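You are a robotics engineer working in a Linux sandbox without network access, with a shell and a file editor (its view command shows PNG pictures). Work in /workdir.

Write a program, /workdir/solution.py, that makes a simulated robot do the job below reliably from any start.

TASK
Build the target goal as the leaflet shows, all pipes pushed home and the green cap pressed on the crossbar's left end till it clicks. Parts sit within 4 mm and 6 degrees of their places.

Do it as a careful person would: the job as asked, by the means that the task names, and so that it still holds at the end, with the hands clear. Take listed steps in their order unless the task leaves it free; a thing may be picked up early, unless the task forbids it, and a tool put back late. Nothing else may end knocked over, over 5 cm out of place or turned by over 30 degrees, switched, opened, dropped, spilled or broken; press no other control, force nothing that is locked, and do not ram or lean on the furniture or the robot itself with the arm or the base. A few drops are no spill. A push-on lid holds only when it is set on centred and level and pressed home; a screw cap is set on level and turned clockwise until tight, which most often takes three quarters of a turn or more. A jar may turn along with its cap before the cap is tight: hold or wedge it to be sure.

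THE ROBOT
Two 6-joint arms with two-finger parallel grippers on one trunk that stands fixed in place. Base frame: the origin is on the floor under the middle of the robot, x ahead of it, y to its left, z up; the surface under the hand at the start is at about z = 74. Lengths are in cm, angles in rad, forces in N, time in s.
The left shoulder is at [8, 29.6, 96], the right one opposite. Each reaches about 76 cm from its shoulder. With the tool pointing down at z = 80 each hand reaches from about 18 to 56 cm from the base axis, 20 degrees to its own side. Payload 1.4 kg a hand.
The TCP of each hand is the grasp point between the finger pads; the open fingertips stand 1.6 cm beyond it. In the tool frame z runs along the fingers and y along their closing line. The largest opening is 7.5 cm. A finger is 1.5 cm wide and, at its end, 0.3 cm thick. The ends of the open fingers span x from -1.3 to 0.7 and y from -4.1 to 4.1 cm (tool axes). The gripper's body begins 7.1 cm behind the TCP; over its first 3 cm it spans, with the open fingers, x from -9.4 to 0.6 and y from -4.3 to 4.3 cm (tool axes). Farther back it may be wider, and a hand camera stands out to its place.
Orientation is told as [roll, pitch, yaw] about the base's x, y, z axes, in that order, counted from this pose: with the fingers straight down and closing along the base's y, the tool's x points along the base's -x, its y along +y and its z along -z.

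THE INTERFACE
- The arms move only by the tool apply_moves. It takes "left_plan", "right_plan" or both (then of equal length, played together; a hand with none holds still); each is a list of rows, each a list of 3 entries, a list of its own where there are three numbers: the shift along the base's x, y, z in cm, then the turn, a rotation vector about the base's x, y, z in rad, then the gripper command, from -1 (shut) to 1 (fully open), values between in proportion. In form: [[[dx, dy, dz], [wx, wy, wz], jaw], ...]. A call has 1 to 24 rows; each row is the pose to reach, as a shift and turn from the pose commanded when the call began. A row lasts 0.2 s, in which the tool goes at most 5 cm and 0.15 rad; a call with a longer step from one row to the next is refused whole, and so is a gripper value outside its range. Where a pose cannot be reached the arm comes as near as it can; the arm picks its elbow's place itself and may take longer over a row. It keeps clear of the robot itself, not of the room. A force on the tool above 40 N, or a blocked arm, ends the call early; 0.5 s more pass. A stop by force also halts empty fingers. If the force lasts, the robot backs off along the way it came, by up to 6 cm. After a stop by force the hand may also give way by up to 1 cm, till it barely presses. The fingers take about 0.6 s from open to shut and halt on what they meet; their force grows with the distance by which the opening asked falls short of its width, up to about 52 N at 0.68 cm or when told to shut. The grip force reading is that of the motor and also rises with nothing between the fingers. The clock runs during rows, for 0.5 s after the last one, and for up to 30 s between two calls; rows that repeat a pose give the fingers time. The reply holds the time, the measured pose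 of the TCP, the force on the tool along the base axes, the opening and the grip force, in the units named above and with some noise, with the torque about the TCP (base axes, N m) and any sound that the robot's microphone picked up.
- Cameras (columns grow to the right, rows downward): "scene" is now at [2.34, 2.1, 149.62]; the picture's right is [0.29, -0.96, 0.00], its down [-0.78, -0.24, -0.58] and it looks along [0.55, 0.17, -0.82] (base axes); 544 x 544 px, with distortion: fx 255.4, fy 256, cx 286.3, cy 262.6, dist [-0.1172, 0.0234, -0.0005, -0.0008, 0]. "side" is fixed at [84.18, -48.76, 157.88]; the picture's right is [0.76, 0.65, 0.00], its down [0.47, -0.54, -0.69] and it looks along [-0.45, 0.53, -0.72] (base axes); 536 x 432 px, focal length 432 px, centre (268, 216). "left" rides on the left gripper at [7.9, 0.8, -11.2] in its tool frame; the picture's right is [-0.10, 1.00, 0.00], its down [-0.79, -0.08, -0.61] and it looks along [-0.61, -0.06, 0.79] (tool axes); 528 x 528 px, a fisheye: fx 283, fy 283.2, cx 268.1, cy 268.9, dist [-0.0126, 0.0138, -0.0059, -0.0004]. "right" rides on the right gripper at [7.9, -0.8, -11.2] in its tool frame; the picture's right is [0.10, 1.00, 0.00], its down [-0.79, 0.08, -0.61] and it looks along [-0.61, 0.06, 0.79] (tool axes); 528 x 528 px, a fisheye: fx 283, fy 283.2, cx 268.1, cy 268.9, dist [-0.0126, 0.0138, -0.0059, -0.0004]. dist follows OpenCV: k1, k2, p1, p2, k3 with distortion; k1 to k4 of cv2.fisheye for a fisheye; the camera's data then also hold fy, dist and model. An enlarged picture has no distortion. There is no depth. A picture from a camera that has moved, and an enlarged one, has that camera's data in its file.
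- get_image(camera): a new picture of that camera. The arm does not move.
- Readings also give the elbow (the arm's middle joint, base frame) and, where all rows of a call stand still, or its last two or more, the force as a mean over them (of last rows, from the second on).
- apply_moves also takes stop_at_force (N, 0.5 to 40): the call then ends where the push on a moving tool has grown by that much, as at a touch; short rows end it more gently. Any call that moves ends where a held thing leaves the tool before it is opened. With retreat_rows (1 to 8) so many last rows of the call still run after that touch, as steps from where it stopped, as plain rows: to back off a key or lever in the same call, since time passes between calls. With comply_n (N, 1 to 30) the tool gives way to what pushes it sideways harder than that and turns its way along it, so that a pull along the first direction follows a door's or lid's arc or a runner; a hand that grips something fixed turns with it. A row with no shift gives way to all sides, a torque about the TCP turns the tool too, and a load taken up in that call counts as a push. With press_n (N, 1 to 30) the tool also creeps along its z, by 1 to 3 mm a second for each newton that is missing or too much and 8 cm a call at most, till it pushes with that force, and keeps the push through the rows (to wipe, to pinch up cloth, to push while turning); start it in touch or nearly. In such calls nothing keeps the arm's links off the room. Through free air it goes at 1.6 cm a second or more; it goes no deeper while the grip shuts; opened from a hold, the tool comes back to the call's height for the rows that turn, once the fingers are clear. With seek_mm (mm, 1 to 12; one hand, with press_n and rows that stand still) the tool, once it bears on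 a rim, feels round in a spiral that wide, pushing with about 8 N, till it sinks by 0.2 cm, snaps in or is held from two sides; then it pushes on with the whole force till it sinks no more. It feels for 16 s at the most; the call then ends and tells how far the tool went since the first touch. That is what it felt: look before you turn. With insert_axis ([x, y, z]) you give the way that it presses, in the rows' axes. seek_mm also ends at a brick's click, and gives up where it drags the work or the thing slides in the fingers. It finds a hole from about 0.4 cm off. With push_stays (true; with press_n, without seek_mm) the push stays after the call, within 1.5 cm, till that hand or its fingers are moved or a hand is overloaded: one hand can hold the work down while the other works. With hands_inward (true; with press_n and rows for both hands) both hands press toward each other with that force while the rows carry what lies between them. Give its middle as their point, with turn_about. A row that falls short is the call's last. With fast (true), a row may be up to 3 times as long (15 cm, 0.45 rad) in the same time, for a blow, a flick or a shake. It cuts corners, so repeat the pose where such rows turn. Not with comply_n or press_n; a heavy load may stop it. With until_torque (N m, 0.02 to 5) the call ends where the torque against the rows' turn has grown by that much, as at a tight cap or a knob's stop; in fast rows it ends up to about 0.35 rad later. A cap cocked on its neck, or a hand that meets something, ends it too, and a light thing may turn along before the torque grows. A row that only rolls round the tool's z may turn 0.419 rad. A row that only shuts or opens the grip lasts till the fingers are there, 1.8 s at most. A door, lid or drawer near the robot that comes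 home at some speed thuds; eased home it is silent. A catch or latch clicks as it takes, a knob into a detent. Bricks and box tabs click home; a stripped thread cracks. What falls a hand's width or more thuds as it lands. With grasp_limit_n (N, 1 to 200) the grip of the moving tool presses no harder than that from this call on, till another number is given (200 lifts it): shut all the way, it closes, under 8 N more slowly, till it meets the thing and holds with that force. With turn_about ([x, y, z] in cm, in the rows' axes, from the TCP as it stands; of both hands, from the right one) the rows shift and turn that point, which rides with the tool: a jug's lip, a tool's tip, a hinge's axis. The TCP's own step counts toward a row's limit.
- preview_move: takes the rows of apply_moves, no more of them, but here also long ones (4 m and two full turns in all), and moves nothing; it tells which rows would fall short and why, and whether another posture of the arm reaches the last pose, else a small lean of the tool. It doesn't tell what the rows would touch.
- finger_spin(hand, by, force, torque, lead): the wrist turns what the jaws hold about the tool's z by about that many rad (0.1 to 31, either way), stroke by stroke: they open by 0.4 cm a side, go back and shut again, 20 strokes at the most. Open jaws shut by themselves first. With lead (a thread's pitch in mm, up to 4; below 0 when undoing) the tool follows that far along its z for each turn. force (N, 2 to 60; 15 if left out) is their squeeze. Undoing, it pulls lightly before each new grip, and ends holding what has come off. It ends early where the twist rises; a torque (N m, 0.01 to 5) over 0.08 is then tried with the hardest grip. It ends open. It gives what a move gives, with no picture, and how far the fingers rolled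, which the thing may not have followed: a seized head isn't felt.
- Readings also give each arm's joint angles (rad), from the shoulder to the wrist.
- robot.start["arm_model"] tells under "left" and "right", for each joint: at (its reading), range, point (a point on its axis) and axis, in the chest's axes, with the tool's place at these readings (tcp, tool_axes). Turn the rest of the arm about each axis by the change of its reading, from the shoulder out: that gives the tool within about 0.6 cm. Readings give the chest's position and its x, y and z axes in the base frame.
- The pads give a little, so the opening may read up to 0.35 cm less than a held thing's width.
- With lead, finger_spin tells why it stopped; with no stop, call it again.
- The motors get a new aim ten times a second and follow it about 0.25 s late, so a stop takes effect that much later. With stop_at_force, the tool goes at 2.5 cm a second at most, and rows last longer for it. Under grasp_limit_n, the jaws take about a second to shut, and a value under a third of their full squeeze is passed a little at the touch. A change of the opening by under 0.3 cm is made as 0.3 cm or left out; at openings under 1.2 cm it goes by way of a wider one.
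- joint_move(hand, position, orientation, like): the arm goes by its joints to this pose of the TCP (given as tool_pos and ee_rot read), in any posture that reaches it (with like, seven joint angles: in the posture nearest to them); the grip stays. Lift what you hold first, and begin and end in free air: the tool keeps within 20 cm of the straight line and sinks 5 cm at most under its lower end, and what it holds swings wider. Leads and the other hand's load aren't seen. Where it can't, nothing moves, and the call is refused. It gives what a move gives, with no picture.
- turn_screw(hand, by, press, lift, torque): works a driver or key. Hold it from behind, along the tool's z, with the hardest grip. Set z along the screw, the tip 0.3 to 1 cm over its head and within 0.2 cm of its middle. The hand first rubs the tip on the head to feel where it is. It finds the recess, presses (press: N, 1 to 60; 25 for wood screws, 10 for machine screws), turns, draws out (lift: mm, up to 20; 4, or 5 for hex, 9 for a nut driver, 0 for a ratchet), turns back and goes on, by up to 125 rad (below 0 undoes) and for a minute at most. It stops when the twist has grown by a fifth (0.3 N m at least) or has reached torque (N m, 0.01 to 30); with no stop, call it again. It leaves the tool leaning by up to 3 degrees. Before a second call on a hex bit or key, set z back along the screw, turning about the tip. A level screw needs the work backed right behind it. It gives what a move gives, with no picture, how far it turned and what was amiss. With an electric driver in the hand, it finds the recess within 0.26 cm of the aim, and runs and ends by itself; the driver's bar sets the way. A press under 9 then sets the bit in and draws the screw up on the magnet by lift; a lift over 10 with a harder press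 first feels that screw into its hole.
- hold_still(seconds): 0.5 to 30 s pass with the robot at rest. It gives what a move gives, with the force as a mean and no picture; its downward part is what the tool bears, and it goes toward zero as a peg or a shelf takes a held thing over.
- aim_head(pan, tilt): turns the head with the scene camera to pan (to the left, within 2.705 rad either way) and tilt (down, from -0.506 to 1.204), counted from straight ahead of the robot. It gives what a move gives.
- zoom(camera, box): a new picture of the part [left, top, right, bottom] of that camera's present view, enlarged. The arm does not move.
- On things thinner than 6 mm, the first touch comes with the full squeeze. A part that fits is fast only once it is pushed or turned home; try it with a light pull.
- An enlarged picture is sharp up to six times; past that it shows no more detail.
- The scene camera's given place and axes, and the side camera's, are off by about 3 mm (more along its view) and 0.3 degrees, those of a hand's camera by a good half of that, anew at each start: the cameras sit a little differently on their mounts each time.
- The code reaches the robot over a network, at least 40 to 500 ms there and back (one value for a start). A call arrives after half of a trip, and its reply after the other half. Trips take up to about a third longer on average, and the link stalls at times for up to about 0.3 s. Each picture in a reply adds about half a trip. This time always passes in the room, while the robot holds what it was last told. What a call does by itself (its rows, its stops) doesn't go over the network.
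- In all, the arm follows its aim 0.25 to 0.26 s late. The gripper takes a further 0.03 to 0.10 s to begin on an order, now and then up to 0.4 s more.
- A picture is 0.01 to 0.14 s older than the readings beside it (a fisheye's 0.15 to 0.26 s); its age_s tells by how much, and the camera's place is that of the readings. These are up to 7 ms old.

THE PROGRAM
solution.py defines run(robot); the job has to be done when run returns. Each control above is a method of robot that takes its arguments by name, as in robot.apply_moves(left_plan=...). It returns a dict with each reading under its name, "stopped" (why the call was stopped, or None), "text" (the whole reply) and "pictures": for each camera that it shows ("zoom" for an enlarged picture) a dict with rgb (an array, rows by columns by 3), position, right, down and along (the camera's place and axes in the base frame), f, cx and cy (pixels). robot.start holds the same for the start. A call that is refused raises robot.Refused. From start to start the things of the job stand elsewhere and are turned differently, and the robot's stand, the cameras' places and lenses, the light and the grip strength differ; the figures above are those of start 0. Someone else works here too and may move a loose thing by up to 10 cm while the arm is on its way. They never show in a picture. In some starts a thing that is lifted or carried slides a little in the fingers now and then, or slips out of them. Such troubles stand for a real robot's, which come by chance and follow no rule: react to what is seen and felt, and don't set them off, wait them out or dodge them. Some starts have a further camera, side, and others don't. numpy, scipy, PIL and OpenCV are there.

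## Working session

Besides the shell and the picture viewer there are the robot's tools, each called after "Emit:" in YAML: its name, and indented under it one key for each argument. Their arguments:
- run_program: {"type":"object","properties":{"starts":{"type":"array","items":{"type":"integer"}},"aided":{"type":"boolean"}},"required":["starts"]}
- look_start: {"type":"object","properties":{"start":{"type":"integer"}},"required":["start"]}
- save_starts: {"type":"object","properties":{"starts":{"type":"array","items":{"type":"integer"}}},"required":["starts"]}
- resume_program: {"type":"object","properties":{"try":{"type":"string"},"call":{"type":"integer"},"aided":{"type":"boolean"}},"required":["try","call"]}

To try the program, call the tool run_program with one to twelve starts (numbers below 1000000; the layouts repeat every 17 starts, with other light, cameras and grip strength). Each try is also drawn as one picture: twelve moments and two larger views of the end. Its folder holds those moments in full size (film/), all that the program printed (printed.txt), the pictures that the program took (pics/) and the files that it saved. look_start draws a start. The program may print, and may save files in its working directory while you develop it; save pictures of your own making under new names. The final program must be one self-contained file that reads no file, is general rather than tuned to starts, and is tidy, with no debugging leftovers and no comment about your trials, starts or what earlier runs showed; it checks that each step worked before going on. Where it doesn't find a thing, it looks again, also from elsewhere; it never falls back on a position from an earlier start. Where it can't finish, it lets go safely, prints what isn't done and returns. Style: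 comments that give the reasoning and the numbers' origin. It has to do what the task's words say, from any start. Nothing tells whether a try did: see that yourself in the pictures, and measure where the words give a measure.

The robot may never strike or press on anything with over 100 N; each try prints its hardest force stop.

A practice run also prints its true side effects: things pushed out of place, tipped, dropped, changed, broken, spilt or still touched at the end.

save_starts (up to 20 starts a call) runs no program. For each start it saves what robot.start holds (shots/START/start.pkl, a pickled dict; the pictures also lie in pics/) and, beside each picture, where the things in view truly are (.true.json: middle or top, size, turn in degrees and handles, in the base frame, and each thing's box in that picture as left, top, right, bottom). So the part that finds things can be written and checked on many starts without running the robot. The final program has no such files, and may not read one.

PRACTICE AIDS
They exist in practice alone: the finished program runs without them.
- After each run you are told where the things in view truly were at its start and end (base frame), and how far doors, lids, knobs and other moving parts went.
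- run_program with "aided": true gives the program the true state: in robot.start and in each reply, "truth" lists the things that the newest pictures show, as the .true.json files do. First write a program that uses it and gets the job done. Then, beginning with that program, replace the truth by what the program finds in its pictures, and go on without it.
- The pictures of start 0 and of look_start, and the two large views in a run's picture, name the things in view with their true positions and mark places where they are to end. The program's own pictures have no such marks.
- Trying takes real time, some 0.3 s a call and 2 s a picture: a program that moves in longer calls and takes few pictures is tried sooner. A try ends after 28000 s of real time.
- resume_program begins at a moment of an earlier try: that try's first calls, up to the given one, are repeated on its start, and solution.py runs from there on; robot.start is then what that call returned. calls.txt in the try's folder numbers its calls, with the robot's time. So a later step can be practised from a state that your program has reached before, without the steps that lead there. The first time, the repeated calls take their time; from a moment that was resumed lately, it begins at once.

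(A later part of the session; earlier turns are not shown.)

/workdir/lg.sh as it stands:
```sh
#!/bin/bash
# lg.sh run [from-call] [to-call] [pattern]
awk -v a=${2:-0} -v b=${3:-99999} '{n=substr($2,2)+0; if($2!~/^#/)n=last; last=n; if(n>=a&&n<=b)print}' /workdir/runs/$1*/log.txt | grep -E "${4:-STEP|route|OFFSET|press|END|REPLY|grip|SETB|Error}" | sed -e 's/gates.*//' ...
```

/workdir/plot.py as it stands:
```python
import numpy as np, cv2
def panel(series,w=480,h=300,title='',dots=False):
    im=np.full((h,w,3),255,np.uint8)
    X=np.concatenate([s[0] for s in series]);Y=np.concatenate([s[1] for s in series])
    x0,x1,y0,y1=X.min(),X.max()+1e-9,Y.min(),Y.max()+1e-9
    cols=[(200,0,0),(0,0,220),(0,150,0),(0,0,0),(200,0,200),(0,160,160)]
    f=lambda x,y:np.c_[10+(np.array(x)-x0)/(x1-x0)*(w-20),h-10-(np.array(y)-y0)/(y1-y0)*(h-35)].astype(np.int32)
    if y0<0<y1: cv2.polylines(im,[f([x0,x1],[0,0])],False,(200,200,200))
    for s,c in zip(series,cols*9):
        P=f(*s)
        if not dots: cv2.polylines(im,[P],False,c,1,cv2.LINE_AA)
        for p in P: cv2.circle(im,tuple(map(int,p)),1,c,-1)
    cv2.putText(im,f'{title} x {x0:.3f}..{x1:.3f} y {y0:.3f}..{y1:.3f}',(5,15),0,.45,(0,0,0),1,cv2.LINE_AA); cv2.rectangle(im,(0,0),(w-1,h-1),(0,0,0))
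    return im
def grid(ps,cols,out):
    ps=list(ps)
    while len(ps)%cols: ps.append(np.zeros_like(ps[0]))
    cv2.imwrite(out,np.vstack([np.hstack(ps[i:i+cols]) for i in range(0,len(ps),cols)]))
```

```bash
cd /workdir && ls runs/022_start49/ | tail -22; ls runs/022_start80 | head -60 | tr '\n' ' '; cat mont.py; python3 mont.py tmp/m.jpg 3 520 runs/022_start49/ov_0647.jpg runs/022_start49/ov_0651.jpg runs/022_start49/ov_065[5-8].jpg
```

```text
ov_0630.jpg
ov_0631.jpg
ov_0640.jpg
ov_0641.jpg
ov_0644.jpg
ov_0645.jpg
ov_0646.jpg
ov_0647.jpg
ov_0651.jpg
ov_0652.jpg
ov_0655.jpg
ov_0656.jpg
ov_0657.jpg
ov_0658.jpg
ov_0659.jpg
ov_0660.jpg
ov_0661.jpg
ov_0662.jpg
printed.txt
solution.py
solution_used.py
start.pkl
calls.pkl calls.txt cp_0025.pkl cp_0270.pkl cp_0342.pkl cp_0404.pkl cp_0452.pkl cp_0497.pkl cp_0548.pkl cp_0593.pkl cp_0642.pkl cp_0699.pkl cp_0752.pkl cp_0808.pkl cp_0858.pkl cp_0902.pkl cp_0951.pkl cp_1049.pkl cp_1122.pkl film.png leaflet.jpg log.txt ov_0009.jpg ov_0012.jpg ov_0015.jpg ov_0017.jpg ov_0020.jpg ov_0022.jpg ov_0026.jpg ov_0029.jpg ov_0032.jpg ov_0034.jpg ov_0037.jpg ov_0042.jpg ov_0045.jpg ov_0049.jpg ov_0055.jpg ov_0058.jpg ov_0060.jpg ov_0062.jpg ov_0066.jpg ov_0071.jpg ov_0074.jpg ov_0075.jpg ov_0076.jpg ov_0078.jpg ov_0079.jpg ov_0081.jpg ov_0082.jpg ov_0084.jpg ov_0085.jpg ov_0087.jpg ov_0088.jpg ov_0091.jpg ov_0092.jpg ov_0094.jpg ov_0106.jpg ov_0107.jpg ov_0111.jpg ov_0112.jpg import sys
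from PIL import Image, ImageDraw
def mont(files,out,cols=2,size=None,label=True):
    ims=[Image.open(f).convert('RGB') if isinstance(f,str) else Image.fromarray(f) for f in files]
    if size: ims=[i.resize((size,int(size*i.height/i.width)),Image.LANCZOS) for i in ims]
    w=max(i.width for i in ims);h=max(i.height for i in ims)
    rows=(len(ims)+cols-1)//cols
    M=Image.new('RGB',(w*cols,h*rows))
    for k,i in enumerate(ims):
        if label and isinstance(files[k],str):
            ImageDraw.Draw(i).text((2,2),'/'.join(files[k].split('/')[-3:]),fill=(255,255,0))
        M.paste(i,(k%cols*w,k//cols*h))
    M.save(out)
if __name__=='__main__':
    mont(sys.argv[4:],sys.argv[1],int(sys.argv[2]),int(sys.argv[3]))
```

View /workdir/tmp/m.jpg

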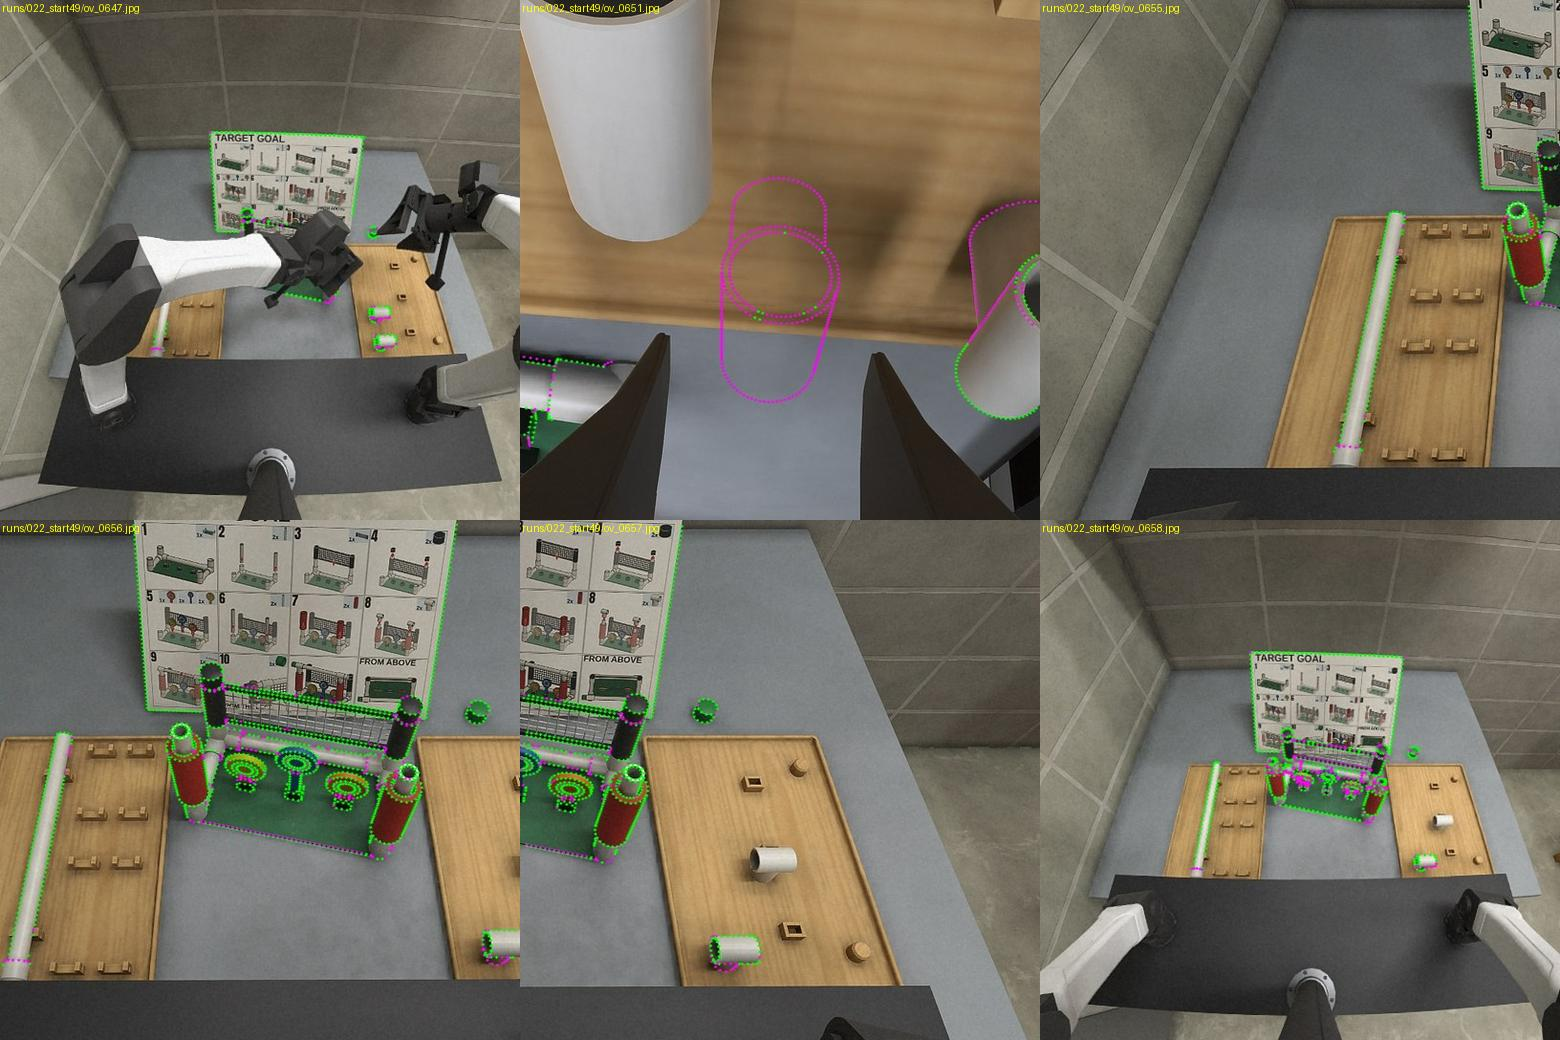

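```bash
cd /workdir && cat src/40_vision.py
```

```text
# ======================================================================================
# Pictures, and fitting the parts' edges to them.
# ======================================================================================

# Hue (middle and half width, degrees) and least saturation of the kit's colours.
HUES = {"red": (0, 13, 0.5), "orange": (20, 10, 0.66), "yellow": (51, 12, 0.68),
        "green": (120, 56, 0.25), "blue": (222, 25, 0.36)}
# The share of a part's edge points that fit a picture, the same on its worst side, and their number.
Fit = namedtuple("Fit", "share worst points")
FITS = 0.42                  # a wrong pose seldom gets this share, a right one nearly always
ABSENT = 0.25                # below this share a part just isn't there
EDGE_BIAS = np.array([0.4, 0.25, 0.25, 0.2, 0.2])    # pixels, see refine()
BINS = 8                     # edge directions told apart in the coarse search


def ramp(value, low, high):
    return np.clip((value - low) / (high - low), 0, 1)


def sample(image, uv):
    """Bilinear values of an image at a 2-d array of places."""
    return cv2.remap(image, uv.astype(np.float32), None, cv2.INTER_LINEAR,
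                     borderMode=cv2.BORDER_REPLICATE)


def camera_pose(picture):
    axes = np.array([picture["right"], picture["down"], picture["along"]]).T
    return pose(picture["position"], Rotation.from_matrix(axes).as_matrix())


def white_balance(picture):
    """Gains that undo a camera's colour cast: the palest things in sight are white or grey."""
    pixels = np.asarray(picture["rgb"], float).reshape(-1, 3)
    pixels = pixels[pixels.max(axis=1) < 248]
    paleness = pixels.min(axis=1)
    white = np.median(pixels[paleness >= np.quantile(paleness, 0.97)], axis=0)
    return np.clip(white.mean() / white, 0.88, 1.14)


class Lens:
    """The projection of one picture."""

    def __init__(self, picture):
        self.f = np.array([picture["f"], picture.get("fy") or picture["f"]])
        self.c = np.array([picture["cx"], picture["cy"]]) - 0.5   # to pixel indices
        self.dist, self.fisheye = picture.get("dist"), picture.get("model") == "fisheye"
        self.size = np.array(picture["rgb"].shape[1::-1])

    def project(self, points):
        """Pixels of points given in the camera's axes; far outside for those behind it."""
        xy, z = points[..., :2], points[..., 2:]
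        if self.fisheye:
            r = norm(xy, axis=-1, keepdims=True) + 1e-9
            angle = np.arctan2(r, z)
            bent = angle * np.polyval([*self.dist[::-1], 1], np.minimum(angle, 1.4) ** 2)
            return xy / r * bent * self.f + self.c
        xy = np.where(z > 0.1, xy / np.maximum(z, 0.1), 50.0)
        if self.dist is not None:
            k1, k2, p1, p2, k3 = self.dist
            x, y = xy[..., :1], xy[..., 1:]
            rr = np.minimum(x * x + y * y, 3.0)
            xy = (xy * (1 + rr * (k1 + rr * (k2 + rr * k3)) + 2 * (p1 * y + p2 * x))
                  + rr * np.array([p2, p1]))
        return xy * self.f + self.c

    def shows(self, uv, margin=3):
        inside = np.all((uv > margin) & (uv < self.size - 1 - margin), axis=-1)
        if self.fisheye:     # the lens leaves the picture's corners black
            inside &= norm(uv - self.c, axis=-1) < 0.56 * self.size[0] - margin
        return inside


class View(Lens):
    """A picture, the node of the camera that took it, and maps of its edges and colours."""

    def __init__(self, picture, camera, balance=(1, 1, 1)):
        super().__init__(picture)
        self.camera = camera
        self.rgb = np.asarray(picture["rgb"], np.float32) * np.float32(balance)
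        self.smooth = cv2.GaussianBlur(self.rgb, (0, 0), 0.9)
        self.gx = cv2.Scharr(self.smooth, cv2.CV_32F, 1, 0, scale=1 / 32)
        self.gy = cv2.Scharr(self.smooth, cv2.CV_32F, 0, 1, scale=1 / 32)
        # Most of a picture is plain, so a low quantile of the slope measures the grain.
        self.grain = max(0.25, float(np.quantile(np.hypot(self.gx, self.gy)[::3, ::3], 0.35)))
        # A grey table may pass for white or black, but a part is still lighter or darker than it.
        self.shades = {"white": np.log(self.smooth.min(axis=2) + 20), "black": -np.log(self.smooth.max(axis=2) + 20)}
        self._colours, self._distances = {}, None

    @property
    def eye(self):
        return self.camera.pose[:3, 3]

    def pixels(self, points):
        return self.project(apply(inv(self.camera.pose), points))

    def index(self, uv):
        """Indices of the nearest pixels in the flattened picture."""
        uv = np.clip(uv + 0.5, 0, self.size - 1).astype(np.int32)
        return uv[..., 1] * self.size[0] + uv[..., 0]

    def colour(self, name):
        """How well each pixel suits a colour of the kit, from 0 to 1."""
        if name not in self._colours:
            hue, sat, val = cv2.split(cv2.cvtColor(self.smooth / 255, cv2.COLOR_RGB2HSV))
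            if name == "white":
                like = ramp(-sat, -0.36, -0.22) * ramp(val, 0.15, 0.33)
            elif name == "black":
                like = ramp(-val, -0.46, -0.32) * ramp(-sat * val, -0.19, -0.11)
            else:
                middle, width, least = HUES[name]
                off = np.abs((hue - middle + 180) % 360 - 180)
                least = least - 0.15 * ramp(val, 0.93, 1)        # glare washes colours out
                like = ramp(width - off, -3, 2) * ramp(sat - least, -0.08, 0.04) * ramp(sat * val, 0.04, 0.1)
            self._colours[name] = like.astype(np.float32)
        return self._colours[name]

    def distances(self):
        """For each edge direction, the distance of each pixel from such an edge."""
        if self._distances is None:
            strongest = np.argmax(self.gx ** 2 + self.gy ** 2, axis=2)[..., None]
            gx, gy = (np.take_along_axis(g, strongest, 2)[..., 0] for g in (self.gx, self.gy))
            low = 1.2 + 1.5 * self.grain
            edge = cv2.Canny(np.int16(gx * 50), np.int16(gy * 50), low * 50, low * 100, L2gradient=True) > 0
            angle = np.arctan2(gy, gx) * BINS / np.pi
            self._distances = np.array([
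                cv2.distanceTransform(
                    np.uint8(~(edge & (np.abs((angle - k + BINS / 2) % BINS - BINS / 2) < 1))),
                    cv2.DIST_L2, 3) for k in range(BINS)])
        return self._distances


def hidden(points, eye, blockers):
    """Which points are hidden by any of the blockers, each (pose, solids, growth)."""
    result = np.zeros(len(points), bool)
    rays = unit(points - eye)
    for T, solids, grow in blockers:
        back = inv(T)
        local, local_eye, local_rays = apply(back, points), apply(back, eye), rays @ T[:3, :3]
        for solid in solids:
            to = solid.centre - local_eye
            near = (to @ to - (local_rays @ to) ** 2 < (solid.reach + abs(grow) * 2) ** 2) & ~result
            if near.any():
                result[near] = solid.hides(local[near], local_eye, grow)
    return result


class Edges:
    """Points along the edges of a part that a view should show, some pixels apart."""

    def __init__(self, view, part, blockers=(), T=None, spacing=5.0):
        T = part.pose if T is None else T
        eye = view.eye
        local_eye = apply(inv(T), eye)
        self.view, self.part = view, part
        columns = [[], [], [], [], []]
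        for solid in part.solids:
            if solid.colour:
                step = spacing * max(norm(solid.centre - local_eye) - solid.reach / 2, 5) / view.f[0]
                for points, tangent, out, outline in solid.edges(local_eye, step):
                    n = len(points)
                    values = (points, np.broadcast_to(tangent, (n, 3)), np.broadcast_to(out, (n, 3)),
                              np.broadcast_to(outline, n), np.full(n, solid.colour))
                    for column, value in zip(columns, values):
                        column.append(value)
        columns = [np.concatenate(column) for column in columns]
        points = apply(T, columns[0])
        keep = view.shows(view.pixels(points))
        keep[keep] = ~hidden(points[keep], eye, [(T, part.solids, -0.02), *blockers])
        self.points, self.tangents, self.outward, self.outline, self.colours = (c[keep] for c in columns)
        self.project(T)

    def __len__(self):
        return len(self.points)

    def project(self, T):
        """Sets the points' pixels, normals, and pixel motion per motion of the part."""
        to_camera = inv(self.view.camera.pose) @ T
        points = apply(to_camera, self.points)
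        self.uv = self.view.project(points)
        slope = np.stack([self.view.project(points + 1e-3 * axis) - self.uv
                          for axis in to_camera[:3, :3].T], axis=2) * 1e3
        along = unit(np.einsum("nij,nj->ni", slope, self.tangents))
        normal = along[:, ::-1] * [1, -1]
        outward = np.einsum("nij,nj,ni->n", slope, self.outward, normal)
        self.normal = normal * np.where(outward < 0, -1, 1)[:, None]
        self.flow = np.concatenate([slope, np.cross(self.points[:, None], slope)], axis=2)

    def motion(self):
        """How the part moves against the camera, in its own axes, with each unknown."""
        return adjoint(inv(self.part.pose)) @ (self.part.motion() - self.view.camera.motion())

    def colour_at(self, offsets):
        """How well the picture suits the part's colour at these offsets along each normal."""
        like = np.zeros((len(self), len(offsets)))
        for name in set(self.colours):
            pick = self.colours == name
            like[pick] = sample(self.view.colour(name), self.across(offsets)[pick])
        return like

    def across(self, offsets):
        return self.uv[:, None] + offsets[None, :, None] * self.normal[:, None]

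    def match(self, reach):
        """Offset along its normal of each point's likeliest edge, and a weight from 0 to 1."""
        view, rows = self.view, np.arange(len(self))
        offsets = np.arange(-np.ceil(reach) - 1, np.ceil(reach) + 2)
        tangent = self.normal[:, ::-1] * [1, -1]
        line = self.across(offsets)
        gx, gy = (sum(sample(g, line + k * tangent[:, None]) for k in (-1.2, 0, 1.2)) / 3
                  for g in (view.gx, view.gy))
        nx, ny = self.normal[:, 0, None, None], self.normal[:, 1, None, None]
        rise = gx * nx + gy * ny
        across, along = norm(rise, axis=2), norm(gx * ny - gy * nx, axis=2)
        before, here, after = across[:, :-2], across[:, 1:-1], across[:, 2:]
        floor = 0.6 + 2.0 * view.grain
        good = (here >= before) & (here > after) & (here > floor) & (along[:, 1:-1] < 0.45 * here)
        # An outline has the part's colour inside it, and that of a black part can't darken outward.
        coloured = np.maximum(*(self.colour_at(offsets[1:-1] - depth) for depth in (2, 4))) > 0.3
        darkens = (self.colours == "black")[:, None] & (rise[:, 1:-1].sum(axis=2) < -12)
        good &= ~self.outline[:, None] | coloured & ~darkens
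        strength = good * here / (here + 3 * floor)
        best = np.argmax(strength * np.sqrt(here) * np.exp(-(offsets[1:-1] / reach) ** 2), axis=1)
        a, b, c = before[rows, best], here[rows, best], after[rows, best]
        peak = np.clip((a - c) / np.minimum(2 * (a - 2 * b + c), -1e-6), -0.5, 0.5)
        return offsets[1:-1][best] + peak, strength[rows, best]

    def contrast(self, uv, depth, pick):
        """For each row of trial pixels, how clearly (0 to 1) the part's colour ends at each picked point."""
        inside, outside = (self.view.index(uv + k * depth * self.normal[pick]) for k in (-1, 1))
        result = np.zeros(inside.shape)
        for name in set(self.colours[pick]):
            some, like = self.colours[pick] == name, self.view.colour(name).ravel()
            shade = self.view.shades.get(name, like).ravel()
            result[:, some] = like[inside[:, some]] * ramp(shade[inside[:, some]] - shade[outside[:, some]], 0.05, 0.3)
        return result

    def misfit(self, uv, reach, pick):
        """Mean cost of the picked points for each row of trial pixels: 0 if edges and colours suit."""
        view, normal, index = self.view, self.normal[pick], self.view.index
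        bins = np.round(np.arctan2(normal[:, 1], normal[:, 0]) * BINS / np.pi).astype(np.int32) % BINS
        cost = np.minimum(view.distances().ravel()[index(uv) + bins * view.size.prod()] / reach, 1)
        for name in set(self.colours[pick]):
            rim = (self.colours[pick] == name) & self.outline[pick]
            like = view.colour(name).ravel()
            cost[:, rim] += 0.6 * (1 - like[index(uv[:, rim] - 3 * normal[rim])])
            if name != "white":
                cost[:, rim] += 0.3 * like[index(uv[:, rim] + 3 * normal[rim])]
        return cost.mean(axis=1)


def coarse_step(belief, edge_sets, rng):
    """Searches the poses that the belief allows for the one whose edges suit the picture
    best, by narrowing a cloud of random trials, and returns the step to it."""
    total = sum(len(e) for e in edge_sets)
    picks = [rng.permutation(len(e))[:max(8, 200 * len(e) // total)] for e in edge_sets]
    flow = np.concatenate([(e.flow[k] @ e.motion()).reshape(-1, len(belief.P))
                           for e, k in zip(edge_sets, picks)])
    variance, axes = np.linalg.eigh(belief.P)
    root = axes * np.sqrt(np.maximum(variance, 0))
    variance, axes = np.linalg.eigh((flow @ root).T @ (flow @ root) / (len(flow) / 2))
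    sway = np.sqrt(variance[variance > 1.0])         # pixels per standard deviation
    if len(sway) == 0 or sway.max() < 2:
        return np.zeros(len(belief.P))
    basis = root @ axes[:, variance > 1.0]
    moves = np.float32(flow @ basis)
    reach = np.clip(sway.max() / 3, 3, 14)
    trials = rng.normal(size=(int(np.clip(200 * sway.max(), 600, 5000)), len(sway))) * 1.4
    trials[0] = 0
    while True:
        shifts = (np.float32(trials) @ moves.T).reshape(len(trials), -1, 2)
        cost, start = 0.004 * np.sum(trials ** 2, axis=1), 0
        for e, k in zip(edge_sets, picks):
            uv = np.float32(e.uv[k]) + shifts[:, start:start + len(k)]
            cost += e.misfit(uv, reach, k) * len(k) / shifts.shape[1]
            start += len(k)
        best = trials[np.argsort(cost)[:30]]
        if reach < 2.2:
            return basis @ best[0]
        reach *= 0.75
        scatter = rng.normal(size=(600, len(sway))) * np.minimum(0.6 * reach / sway, 0.7)
        trials = np.vstack([best, np.repeat(best, 20, axis=0) + scatter])


def refine(belief, edge_sets, prior, step, reaches):
    """Iterated Kalman update from the edges found near the predicted ones."""
    P = prior[0]
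    for reach in reaches:
        belief.restore(prior, step)
        blocks = []
        for e in edge_sets:
            e.project(e.part.pose)
            # Blur, glare and shading make a part look a little fatter, shifted or squashed. No
            # number of points averages that out, so these are five more unknowns.
            nx, ny = e.normal.T
            J = np.c_[np.einsum("nij,ni->nj", e.flow, e.normal),
                      e.outline, nx, ny, nx * nx - ny * ny, 2 * nx * ny]
            blocks.append((J, *e.match(reach)))
        G = np.vstack([e.motion() for e in edge_sets])
        GP = G @ P
        S, start = GP @ G.T, G @ step
        change = np.zeros((len(blocks), 11))
        for width in (2 * reach, reach, max(0.6 * reach, 1.5)):
            info, pull, biases = np.zeros_like(S), np.zeros(len(S)), []
            for i, ((J, offset, weight), e) in enumerate(zip(blocks, edge_sets)):
                k = slice(6 * i, 6 * i + 6)
                w = weight * np.maximum(1 - ((offset - J @ change[i]) / width) ** 2, 0) ** 2
                sums = (J.T * w) @ np.c_[J, offset]
                biases.append(inv(sums[6:, 6:11] + np.diag(EDGE_BIAS ** -2)) @ sums[6:])
                sums = sums[:6] - sums[:6, 6:11] @ biases[-1]
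                H, g = sums[:, :6], sums[:, 11]
                # The model, too, is only good to 0.1 mm and 0.1 degree.
                A = adjoint(shift(e.points.mean(axis=0)))
                damp = inv(np.eye(6) + H @ A @ np.diag(sigmas(0.01, 0.1 * DEG) ** 2) @ A.T)
                info[k, k], pull[k] = damp @ H, damp @ (g + H @ start[k])
            gain = inv(np.eye(len(S)) + info @ S)
            change[:, :6] = (S @ gain @ pull - start).reshape(-1, 6)
            change[:, 6:] = [bias[:, 11] - bias[:, :6] @ c[:6] for bias, c in zip(biases, change)]
        step = GP.T @ gain @ pull
    belief.restore(prior, step)
    shrink = GP.T @ gain @ info @ GP
    belief.P = P - (shrink + shrink.T) / 2
    return step


def worst_side(scores, normals):
    """The lowest mean score among the sides of an outline. A pipe's long sides fit wherever it
    is along its axis, so its ends have to be judged on their own."""
    sides = np.maximum(normals @ ROUND[::2, :2, 0].T, 0) ** 4
    return np.min((scores @ sides + 0.5) / (sides.sum(axis=0) + 1), axis=-1)


def best_places(edges, pick, T, places, scale):
    """Shifts the outline of a part at pose T to places 1 cm apart, then more finely around the best
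    of them. Returns the few poses that suit best, each with its cost."""
    edges.project(shift(places.mean(axis=0)) @ T)
    for steps in ([0], [-0.33, 0, 0.33]):
        places = (places[:, None] + list(itertools.product(steps, steps, [0]))).reshape(-1, 3)
        uv = edges.view.pixels(places[:, None] + apply(T, edges.points[pick]))
        contrast = edges.contrast(uv, 0.6 * scale, pick)
        costs = (edges.misfit(uv, scale, pick) - contrast.mean(axis=1)
                 - worst_side(contrast, edges.normal[pick]) / 2)
        order = np.argsort(costs)[:10]
        places = places[order]
    return [(cost, shift(place) @ T) for cost, place in zip(costs[order], places)]


def agreement(edges):
    """How well a part lies on the edges of a view."""
    edges.project(edges.part.pose)
    offset, weight = edges.match(2.5)
    fits, rim = (weight > 0) & (np.abs(offset) < 1.2 + edges.view.f[0] / 1500), edges.outline
    counts = np.where(rim, 1.0, 0.4)                 # creases are often too faint to see
    if edges.part.is_pipe:       # only the last 2 cm show at which end the crossbar has its collar
        rim = rim & (np.abs(edges.points[:, 2] - edges.part.middle[2]) > edges.part.middle[2] - 2)
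    return Fit(np.average(fits, weights=counts), worst_side(fits[rim], edges.normal[rim]), len(fits))


def overall(fits):
    """One Fit for several: a geometric mean, so that a good one can't make up for a bad one."""
    if not fits:
        return Fit(0.5, 0.3, 0)
    share, worst, points = np.array(list(fits)).T
    means = np.exp(np.average(np.log(np.maximum([share, worst], 0.05)), 1, np.minimum(points, 80)))
    return Fit(*means, points.sum())


def fit(belief, views, parts, blockers, rng):
    """Updates the belief from the edges of these parts in all the views at once, leaving out
    parts that fit badly. Returns the Fit of each part in sight."""
    def trace():
        sets = [Edges(view, part, [b[1:] for b in around if b[0] is not part])
                for view in views for around in [blockers(view.camera)] for part in parts]
        return [e for e in sets if len(e) >= 10]

    prior, results = belief.save(), {}
    while sets := trace():
        step = coarse_step(belief, sets, rng)
        for reaches in ((5, 3.5), (2.5, 2)):
            belief.restore(prior, step)
            sets = trace() or sets
            step = refine(belief, sets, prior, step, reaches)
        seen = [part for part in parts if any(e.part is part for e in sets)]
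        results.update({part: overall([agreement(e) for e in sets if e.part is part]) for part in seen})
        parts = [part for part in seen if results[part].share > FITS]
        if parts == seen:
            break
        belief.restore(prior)
    return results
```

```bash
cd /workdir && cat src/20_parts.py src/30_belief.py dev.py
```

```text
# ======================================================================================
# The kit. Sizes are measured from enlarged pictures. Each part has its origin in the
# middle of its underside as it is fitted, with z up, y to the left and x to the back.
# ======================================================================================

TABLE = 74.0                 # height of the table top, from the robot's description
TRAY = 74.6                  # floor of the two trays
CRADLE = 76.83               # axis of a pipe on its cradles
PIPE, PIPE_BORE = 1.065, 0.78         # radii of half-inch pipe
FITTING, FITTING_BORE = 1.415, 1.18   # radii of sockets, caps and the tees' stems
HALF_WIDTH, HALF_DEPTH = 12.5, 6.0    # from the frame's middle to its four sockets
SOCKET_TOP, SOCKET_FLOOR = 5.86, 2.87
PLATE = 0.35                 # top of the frame's green plate
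SLOT_X, SLOT_PITCH, SLOT_TOP = -0.5, 6.8, 2.15
SHORT, LONG = 12.97, 16.97   # lengths of the pipes
BAR_SHAFT, BAR = 31.3, 33.35  # the crossbar up to its collar, and with it
BAR_BALANCE = 17.5           # the collar draws its centre of mass off the middle
CAP_HEIGHT, CAP_DEPTH = 2.0, 1.8
NET_HEIGHT, PAD_HEIGHT = 8.0, 10.97
TEE_AXIS, TEE_HALF, TEE_DEPTH = 3.88, 2.19, 2.4
DISC = 2.7                   # radius of a target
TARGET_HEIGHT = {"yellow": 7.7, "blue": 11.7, "orange": 7.7}   # leaflet, left to right


def frame_shape():
    w, d, h, stub = HALF_WIDTH, HALF_DEPTH, FITTING, 3.4
    solids = [box((-7.2, d), (-w, w), (0, PLATE), "green"),
              Tube((d, stub - w, h), (d, w - stub, h), PIPE, "white", ends=(False, False))]
    for side in (1, -1):
        y = side * w
        solids += [Tube((stub - d, y, h), (d - stub, y, h), PIPE, "white", ends=(False, False)),
                   Tube((d, y, h), (d, y - side * stub, h), FITTING, "white", ends=(False, True))]
        for x in (d, -d):
            end = x - np.sign(x) * stub
            solids += [Tube((x, y, 0), (x, y, SOCKET_TOP), FITTING, "white", FITTING_BORE),
                       Tube((x, y, 0.1), (x, y, SOCKET_FLOOR), FITTING - 0.1),
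                       Tube((x, y, h), (end, y, h), FITTING, "white", ends=(False, True))]
    for y in (SLOT_PITCH, 0, -SLOT_PITCH):
        for dx, dy in ((0.83, 1.13), (0.44, 0.74)):      # the block, and the slot in it
            solids.append(box((SLOT_X - dx, SLOT_X + dx), (y - dy, y + dy), (PLATE, SLOT_TOP), "black"))
    return solids


def pipe_shape(length):
    return [Tube((0, 0, 0), (0, 0, length), PIPE, "white", PIPE_BORE)]


def bar_shape():
    """The crossbar runs along its z from the free end to the collar."""
    return [Tube((0, 0, 0), (0, 0, BAR_SHAFT), PIPE, "white", PIPE_BORE, (True, False)),
            Tube((0, 0, BAR_SHAFT), (0, 0, BAR), FITTING, "white")]


def cap_shape(colour):
    """The low dome on top has no edge of its own, so the model ends at the shoulder."""
    return [Tube((0, 0, 0), (0, 0, CAP_HEIGHT), FITTING, colour)]


def pad_shape():
    return [Tube((0, 0, 0), (0, 0, PAD_HEIGHT), 1.99, "red", 1.33)]


def tee_shape():
    return [Tube((0, 0, 0), (0, 0, TEE_AXIS - 1.1), FITTING, "white", FITTING_BORE, (True, False)),
            Tube((0, -TEE_HALF, TEE_AXIS), (0, TEE_HALF, TEE_AXIS), 1.47, "white", 1.28)]


def net_shape():
    rail = (1.42 - HALF_WIDTH, HALF_WIDTH - 1.42)
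    sleeves = [Tube((0, y, 0), (0, y, NET_HEIGHT), 1.46, "black", 1.29) for y in (HALF_WIDTH, -HALF_WIDTH)]
    rails = [box((-0.25, 0.25), rail, zs, "black") for zs in ((0, 0.8), (NET_HEIGHT - 0.8, NET_HEIGHT))]
    return sleeves + rails + [box((-0.05, 0.05), rail, (0.8, NET_HEIGHT - 0.8))]


def target_shape(colour):
    """A disc with a white ring on each face, on a stem with a tapered tip."""
    middle = TARGET_HEIGHT[colour] - DISC
    stem = box((-0.4, 0.4), (-0.7, 0.7), (0.26, middle - DISC + 0.1)).corners
    tip = itertools.product((-0.27, 0.27), (-0.57, 0.57), [0])
    return [Tube((-0.4, 0, middle), (0.4, 0, middle), DISC, colour, chamfer=0.1),
            Tube((-0.43, 0, middle), (0.43, 0, middle), 1.76, "white", 1.1),
            Hull([*tip, *stem, middle * Z], colour)]


def leaflet_shape():
    """An A3 sheet that leans back by 30 degrees."""
    sheet = box((0, 0.2), (-21, 21), (0, 29.7)).corners
    return [Hull(apply(turn(Y * 30 * DEG), sheet), "white")]


@functools.cache
def cradle_shape():
    return [box((-0.9, 0.9), ys, (TRAY, top))
            for ys, top in (((-2.3, 2.3), 75.7), ((1.2, 2.1), 77.1), ((-2.1, -1.2), 77.1))]


@functools.cache
def holder_shape():
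    return [box((-0.9, 0.9), (-1.2, 1.2), (TABLE, 76.6))]


def palm_shape(lens):
    """The gripper without fingers, in its tool frame: slide, motor, plug, stalk and camera."""
    back = apply(lens, -2.3 * Z)
    return [box((-9.4, 0.6), (-4.3, 4.3), (-9.3, -7.1)), Tube((-4.4, 0, -9.3), (-4.4, 0, -19.5), 3.0),
            box((-9.4, -7), (-1.5, 1.5), (-12.5, -9.3)),
            Tube((-1.4, 0, -12.5), back, 0.7), Tube(apply(lens, -0.4 * Z), back, 1.45)]


@functools.lru_cache
def fingers_shape(opening):
    outline = [(0.6, 0, 1.5), (0.6, 0.3, 1.5), (-0.4, 0, 1.6), (-0.4, 0.3, 1.6),
               (-1.5, 0, -7.1), (0.4, 2.6, -6.1), (0.4, 2.6, -7.1),
               (-7.4, 0, -6.1), (-7.4, 0, -7.1), (-8.4, 2.6, -6.1), (-8.4, 2.6, -7.1)]
    return [Hull([(x, side * (opening / 2 + y), z) for x, y, z in outline]) for side in (1, -1)]


# The tool's pose in a part's frame, the part's width there, and how little it is liked.
Grasp = namedtuple("Grasp", "tool width cost")
# What like parts share: their solids, the turns that leave them looking the same, their
# grasps, the ways that they can rest (first as they are laid out) and the squeeze in N.
Kind = namedtuple("Kind", "solids twins grasps rests squeeze")

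UPRIGHT, LYING, SIDEWAYS, UPSIDE_DOWN = (turn(v * np.pi) for v in (0 * Z, Y / 2, X / 2, Y))
ROUND = pose(R=spin(Z, np.arange(0, 360, 15) * DEG))
TWO_WAYS = ROUND[::12]


def grasps(width, heights, pitches, yaws=(0,), bite=0.0, cost=0.0, on=np.eye(4)):
    """Grasps on the z axis of a part, or of a frame `on` it; the axis passes `bite` beyond the TCP."""
    return [Grasp(on @ pose(Z * height, tool_axes(yaw * DEG, pitch * DEG)) @ shift((0.2, 0, -bite)),
                  width, cost + (pitch / 120) ** 2)
            for height, pitch, yaw in itertools.product(heights, pitches, yaws)]


def either_end(length):
    return np.concatenate([ROUND, ROUND @ turn(Y * np.pi, Z * length / 2)])


def pipe_kind(length):
    heights = np.linspace(length / 2, length - 1.7, 3)
    return Kind(pipe_shape(length), either_end(length),
                grasps(2 * PIPE, heights, range(-90, 91, 15)), [LYING, UPRIGHT], 200)


def cap_kind(colour):
    held = grasps(2 * FITTING, [1.25], range(-90, 91, 15), bite=0.75)
    held += grasps(2 * FITTING, [1.5], (37, 42, 46, 49, 51, 53, 55), bite=1.2, cost=0.5)     # at full stretch
    from_below = grasps(2 * FITTING, [1.0], range(120, 241, 30), bite=0.9, cost=1)
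    return Kind(cap_shape(colour), ROUND, held + from_below, [UPRIGHT, LYING, UPSIDE_DOWN], 200)


def target_kind(colour):
    middle = TARGET_HEIGHT[colour] - DISC
    by_rim = grasps(2 * DISC, [middle], (-15, 0, 15, 30, 37, 45, 52))
    for roll in (-40, -20, 20, 40):
        by_rim += grasps(2 * DISC, [middle], (15, 30, 42), cost=abs(roll) / 50, on=turn(X * roll * DEG, middle * Z))
    by_faces = grasps(0.8, [middle + 1], range(-75, 76, 25), [90], cost=1.5)
    from_flat = grasps(2 * DISC, [middle], (-90, -60, 75, 90, 120), bite=1.3, cost=1)
    return Kind(target_shape(colour), TWO_WAYS, by_rim + by_faces + from_flat, [UPRIGHT, LYING], 200)


def tee_kind():
    by_ends = grasps(2 * TEE_HALF, [TEE_AXIS], range(-90, 121, 15), bite=-0.1)
    across = grasps(2.94, [TEE_AXIS], range(-90, 91, 15), [90])
    for y, roll in itertools.product((-1.7, 1.7), (-20, 20)):        # aslant, beside the stem
        across += grasps(2.94, [0], (0, 30), [90], bite=0.9, cost=2.5, on=pose((0, y, TEE_AXIS), rot(Y * roll * DEG)))
    by_stem = grasps(2 * FITTING, [1.3], (60, 90, 120, 150), range(0, 180, 30), bite=0.8, cost=1)
    return Kind(tee_shape(), TWO_WAYS, by_ends + across + by_stem, [UPRIGHT, LYING, SIDEWAYS], 200)


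def net_kind():
    on_sleeve = grasps(2.92, (4.0, 6.0), range(15, 91, 15), range(30, 151, 15), bite=0.3, on=shift(-HALF_WIDTH * Y))
    return Kind(net_shape(), TWO_WAYS, on_sleeve, [UPRIGHT, LYING], 200)


def kit():
    """The names and kinds of all things, those first that are the hardest to mistake."""
    bar = Kind(bar_shape(), ROUND,
               grasps(2 * FITTING, [BAR - 0.8], range(-90, 91, 15), bite=0.7)
               + grasps(2 * PIPE, (14, 17, 23, 26), (-120, -105, -90, -60, -45, 45, 60, 75, 90, 105, 120)),
               [LYING], 200)
    pad = Kind(pad_shape(), either_end(PAD_HEIGHT),
               grasps(3.98, (5.5, 7.5, 9.5), range(-90, 91, 15)), [UPRIGHT, LYING], 15)
    return [("leaflet", Kind(leaflet_shape(), ROUND[:1], [], [UPRIGHT], 0)),
            ("frame", Kind(frame_shape(), ROUND[:1], [], [UPRIGHT], 0)),
            ("net", net_kind()), *[(colour + " target", target_kind(colour)) for colour in TARGET_HEIGHT],
            *[("pad", pad)] * 2, *[("short pipe", pipe_kind(SHORT))] * 2, ("crossbar", bar),
            *[("long pipe", pipe_kind(LONG))] * 2, *[("tee", tee_kind())] * 2,
            ("green cap", cap_kind("green")), *[("black cap", cap_kind("black"))] * 2]


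# ======================================================================================
# What is known about the room: one Kalman filter over the poses of the parts, the hands
# and the cameras. Keeping them together matters, since the offset between a held part
# and its seat is known far better than where either of them is.
# ======================================================================================


def sigmas(shift_by, turn_by):
    return np.r_[np.broadcast_to(shift_by, 3), np.broadcast_to(turn_by, 3)]


class Belief:
    def __init__(self):
        self.P = np.zeros((0, 0))
        self.unknowns = []

    def add(self, unknown, sigma):
        n = len(self.P)
        self.P = np.pad(self.P, (0, len(sigma)))
        self.P[n:, n:] = np.diag(np.square(sigma))
        self.unknowns.append(unknown)
        return slice(n, len(self.P))

    def save(self):
        return self.P.copy(), [u.value.copy() for u in self.unknowns]

    def restore(self, saved, step=None):
        """Goes back to a saved state, moved by `step` if one is given."""
        self.P = saved[0].copy()
        for unknown, value in zip(self.unknowns, saved[1]):
            unknown.value = value.copy() if step is None else unknown.moved(value, step[unknown.slot])

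    def observe(self, H, miss, sigma):
        """Takes in that H times the unknowns should change by `miss`, give or take `sigma`."""
        gain = self.P @ H.T @ inv(H @ self.P @ H.T + np.diag(np.square(sigma)))
        self.restore(self.save(), gain @ miss)
        shrink = gain @ H @ self.P
        self.P -= (shrink + shrink.T) / 2


class Node:
    """An uncertain pose (`value`) relative to a parent, or to the base if it has none."""

    def __init__(self, belief, value, sigma, parent=None):
        self.belief, self.value, self.parent = belief, value, parent
        self.slot = belief.add(self, sigma)

    @staticmethod
    def moved(value, step):
        return value @ pose(step[:3], rot(step[3:]))

    @property
    def pose(self):
        return self.value if self.parent is None else self.parent.pose @ self.value

    def motion(self):
        """How it moves, in base axes, with each of the filter's unknowns."""
        G = np.zeros((6, len(self.belief.P))) if self.parent is None else self.parent.motion()
        G[:, self.slot] += adjoint(self.pose)
        return G

    def loosen(self, shift_by, turn_by, frame=None):
        """Admits that it may have moved, along and about the axes of `frame`."""
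        A = np.eye(6) if frame is None else adjoint(inv(self.pose) @ frame)
        self.belief.P[self.slot, self.slot] += A @ np.diag(sigmas(shift_by, turn_by) ** 2) @ A.T

    def fade(self, keep, sigma):
        """Lets an offset decay toward nought, with `sigma` as its lasting scatter."""
        P = self.belief.P
        self.value = between(np.eye(4), self.value, keep)
        P[self.slot] *= keep
        P[:, self.slot] *= keep
        P[self.slot, self.slot] += np.diag(sigma ** 2) * (1 - keep ** 2)

    def place(self, value, parent=None):
        """Forgets all about it and sets it anew."""
        self.value, self.parent = value, parent
        self.belief.P[self.slot] = 0
        self.belief.P[:, self.slot] = 0

    def attach(self, parent):
        """From now on it rides with another parent; it stays where it is."""
        T, G, P = self.pose, self.motion(), self.belief.P
        if parent is not None:
            G -= parent.motion()
        F = adjoint(inv(T)) @ G
        self.parent, self.value = parent, T if parent is None else inv(parent.pose) @ T
        rows = F @ P
        P[self.slot], P[:, self.slot] = rows, rows.T
        P[self.slot, self.slot] = rows @ F.T

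    def doubt(self, frame, other=None):
        """Standard deviations of its pose against another node, in the axes of `frame`."""
        G = adjoint(inv(frame)) @ (self.motion() - (0 if other is None else other.motion()))
        return np.sqrt(np.maximum(np.diag(G @ self.belief.P @ G.T), 0))


class Part(Node):
    def __init__(self, belief, name, kind):
        super().__init__(belief, np.eye(4), np.zeros(6))
        self.name, self.kind, self.solids = name, kind, kind.solids
        self.colour = kind.solids[0].colour
        self.round = len(kind.twins) > 2
        self.is_pipe = self.round and self.colour == "white"
        self.skin = skin_of(kind.solids, 1.5)
        self.middle = (self.skin.min(axis=0) + self.skin.max(axis=0)) / 2
        self.reach = norm(self.skin - self.middle, axis=1).max()
        self.known = False      # its place is known
        self.fitted = False     # it is part of the goal
        self.holder = None      # the arm that carries it
        self.as_grasped = self.value     # its pose in that arm's hand when the fingers closed
        self.tried = []         # the tool's poses in the grasps tried on it
        self.hints = []         # poses at which to look first if it is lost

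    @property
    def centre(self):
        return apply(self.pose, self.middle)

    def unsettle(self, scale=1.0):
        """Admits a multiple of the shift (cm) and turn (degrees) that commonly goes unnoticed."""
        if self.holder:          # the pads leave it free to slide and swing between them
            shift_by, turn_by, axes = (0.15, 0.02, 0.15), (0.3, 2, 0.3), self.holder.hand.pose
        elif self.parent:        # seated on the goal
            shift_by, turn_by, axes = 0.04, 0.3, shift(self.centre)
        else:
            shift_by, turn_by, axes = (0.12, 0.12, 0.03), (0.2, 0.2, 1.2), shift(self.centre)
        self.loosen(np.multiply(shift_by, scale), np.multiply(turn_by, scale * DEG), axes)

    def pierces(self, other):
        return distance_to(other.solids, apply(inv(other.pose) @ self.pose, self.skin)).min() < -0.6

    def lose(self):
        """Admits that it is not where it was thought to be."""
        self.hints = [self.pose]
        self.place(self.pose)
        self.known, self.holder = False, None

    def relabel(self, twin):
        """Counts its pose from another of the turns that look the same."""
        A, P = adjoint(inv(twin)), self.belief.P
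        self.value, self.as_grasped = self.value @ twin, self.as_grasped @ twin
        P[self.slot] = A @ P[self.slot]
        P[:, self.slot] = P[:, self.slot] @ A.T

    def pin(self, points, other, direction, values, sigma):
        """Takes in where some of its points lie along a direction of another node or the base."""
        frame = np.eye(4) if other is None else other.pose
        points = apply(inv(frame) @ self.pose, points)
        G = adjoint(inv(frame)) @ (self.motion() - (0 if other is None else other.motion()))
        H = np.c_[direction + 0 * points, np.cross(points, direction)] @ G
        self.belief.observe(H, values - points @ direction, np.full(len(points), sigma))


import os
os.environ.setdefault('OPENBLAS_NUM_THREADS','1')
import glob,json,pickle,sys,time
from PIL import Image
for _f in sorted(glob.glob('/workdir/src/*.py')): exec(compile(open(_f).read(),_f,'exec'))
from mont import mont
from plot import panel,grid
np.set_printoptions(precision=3,suppress=True,linewidth=200)
def loadpic(f):
    f=f.replace('.png','').replace('.json','')
    d=json.load(open(f+'.json')); d['rgb']=np.array(Image.open(f+'.png').convert('RGB')); return d
def overlay(view,sets,k=2,extra=()):
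    im=cv2.resize(np.clip(view.rgb,0,255).astype(np.uint8),None,fx=k,fy=k,interpolation=cv2.INTER_CUBIC)
    for e in sets:
        if not len(e): continue
        off,w=e.match(2.5)
        for p,o,ww in zip(e.uv,off,w):
            cv2.circle(im,tuple(np.round(((p+.5)*k-.5)*8).astype(int).tolist()),8,(0,255,0) if ww>0 and abs(o)<1.2 else (255,0,255),-1,cv2.LINE_AA,3)
    for T,solids in extra:
        eye=apply(inv(T),view.camera.pose[:3,3])
        for s in solids:
            for pts,*_ in s.edges(eye,.15):
                for p in view.pixels(apply(T,pts)):
                    if np.abs(p).max()<2000: cv2.circle(im,tuple(np.round((p+.5)*k-.5).astype(int).tolist()),0,(0,255,255),-1)
    return im

def loadcp(f):
    u=pickle.Unpickler(open(f,'rb')); u.persistent_load=lambda n: None if n=='TAP' else globals()[n]; return u.load()[0]
def gname(g):
    R=g.tool[:3,:3]; return 'at%s z%s x%s w%.1f'%(g.tool[:3,3].round(1),R[:,2].round(1),R[:,0].round(1),g.width)
from replay import picmap
def rundir(r): return glob.glob('runs/'+r+'*')[0]
```

```bash
cd /workdir && W=170 ./lg.sh 022_start80 88 146 "view|OFFSET|SETB"; ls runs/022_start80/ov_01[0-4]*; python3 mont.py tmp/m.jpg 4 400 runs/022_start80/ov_0091.jpg runs/022_start80/ov_0092.jpg runs/022_start80/ov_0106.jpg runs/022_start80/ov_0107.jpg runs/022_start80/ov_0111.jpg runs/022_start80/ov_0143.jpg runs/022_start80/ov_0144.jpg runs/022_start80/ov_0265.jpg
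```

```text
#88 view l623 n1 frame:93/50
#88 view r1044 n1 frame:93/56
#88 view l623 r1044 n1 shortp:92/51
#88 OFFSET [0.09 0.03 3.38] [-0.94 0.84 0. ] 
#92 view l617 n1 frame:93/50
#92 view r1044 n1 frame:92/56
#92 view l617 r1044 n1 shortp:94/51
#92 OFFSET [0.02 0.04 2.68] [-0.16 0.2 0. ] 
#94 view r283 n2 leafle:98/50 frame:81/67 pad:90/50 shortp:77/50 shortp:40/14 crossb:65/19 longpi:35/16 longpi:54/15
#107 view l283 n2 leafle:98/50 frame:85/73 pad:79/26 shortp:66/31 crossb:77/37
#107 view r643 n2 leafle:100/50 frame:89/77 pad:77/21 shortp:63/29 crossb:76/15 longpi:87/25 longpi:68/13
#107 view l283 r643 n2 shortp:82/49
#107 SETBACK the short pipe does not go home
#111 view s311 n2 leafle:95/84 frame:68/57 net:88/50 yellow:41/9 blueta:77/50 orange:53/28 pad:84/35 pad:75/36 longpi:75/19 tee:55/23 tee:39/9 blackc:93/85 blackc:91/85
#112 view s1821 n2 net:98/50 blueta:69/9 orange:91/80 tee:91/50 tee:83/64 blackc:98/94 blackc:95/81
#112 view s1821 n1 yellow:95/87
#113 view s1845 n1 frame:90/39 yellow:95/87 orange:90/63 tee:87/70 blackc:98/94 blackc:95/81
#113 view s1845 n2 tee:76/57
#118 view l358 n2 leafle:99/50 frame:89/75 net:74/41 blueta:60/26 greenc:95/84 blackc:95/50
#118 view l358 n2 shortp:71/31
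#120 view l283 n2 leafle:81/46 frame:78/68 net:81/40 yellow:23/10 blueta:36/35 tee:74/50 greenc:95/85 blackc:82/53 blackc:91/84
#120 view l283 n2 shortp:77/50
#122 view l283 n3 leafle:81/46 frame:78/70 net:77/46 yellow:21/9 blueta:22/10 tee:40/22 greenc:90/63 blackc:77/33 blackc:91/84
#122 view l283 n2 shortp:72/35
#124 view l283 n3 leafle:84/51 frame:78/73 net:78/40 yellow:23/10 blueta:31/16 tee:35/24 greenc:90/63 blackc:82/53 blackc:91/84
#124 view l283 n2 shortp:72/35
#126 view l283 n3 leafle:83/49 frame:81/76 net:75/45 yellow:18/5 blueta:39/34 tee:40/23 greenc:84/63 blackc:79/33 blackc:91/85
#126 view l283 n3 shortp:74/45
#128 view l283 n3 leafle:88/58 frame:80/71 net:74/39 yellow:18/8 blueta:27/23 tee:37/35 greenc:84/63 blackc:79/33 blackc:91/85
#128 view l283 n2 shortp:74/50
#131 view r283 n1 leafle:98/94 frame:92/60 shortp:86/50
#144 view l283 n2 leafle:98/91 frame:79/64 net:83/16 yellow:5/8 blueta:5/5 blackc:77/18 blackc:91/84
#144 view r283 n1 leafle:98/91 frame:92/56
#144 view l283 r283 n2 shortp:75/33
#144 SETBACK the short pipe does not go home
runs/022_start80/ov_0106.jpg
runs/022_start80/ov_0107.jpg
runs/022_start80/ov_0111.jpg
runs/022_start80/ov_0112.jpg
runs/022_start80/ov_0113.jpg
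runs/022_start80/ov_0118.jpg
runs/022_start80/ov_0120.jpg
runs/022_start80/ov_0122.jpg
runs/022_start80/ov_0124.jpg
runs/022_start80/ov_0126.jpg
runs/022_start80/ov_0128.jpg
runs/022_start80/ov_0131.jpg
runs/022_start80/ov_0143.jpg
runs/022_start80/ov_0144.jpg
runs/022_start80/ov_0148.jpg
runs/022_start80/ov_0149.jpg
```

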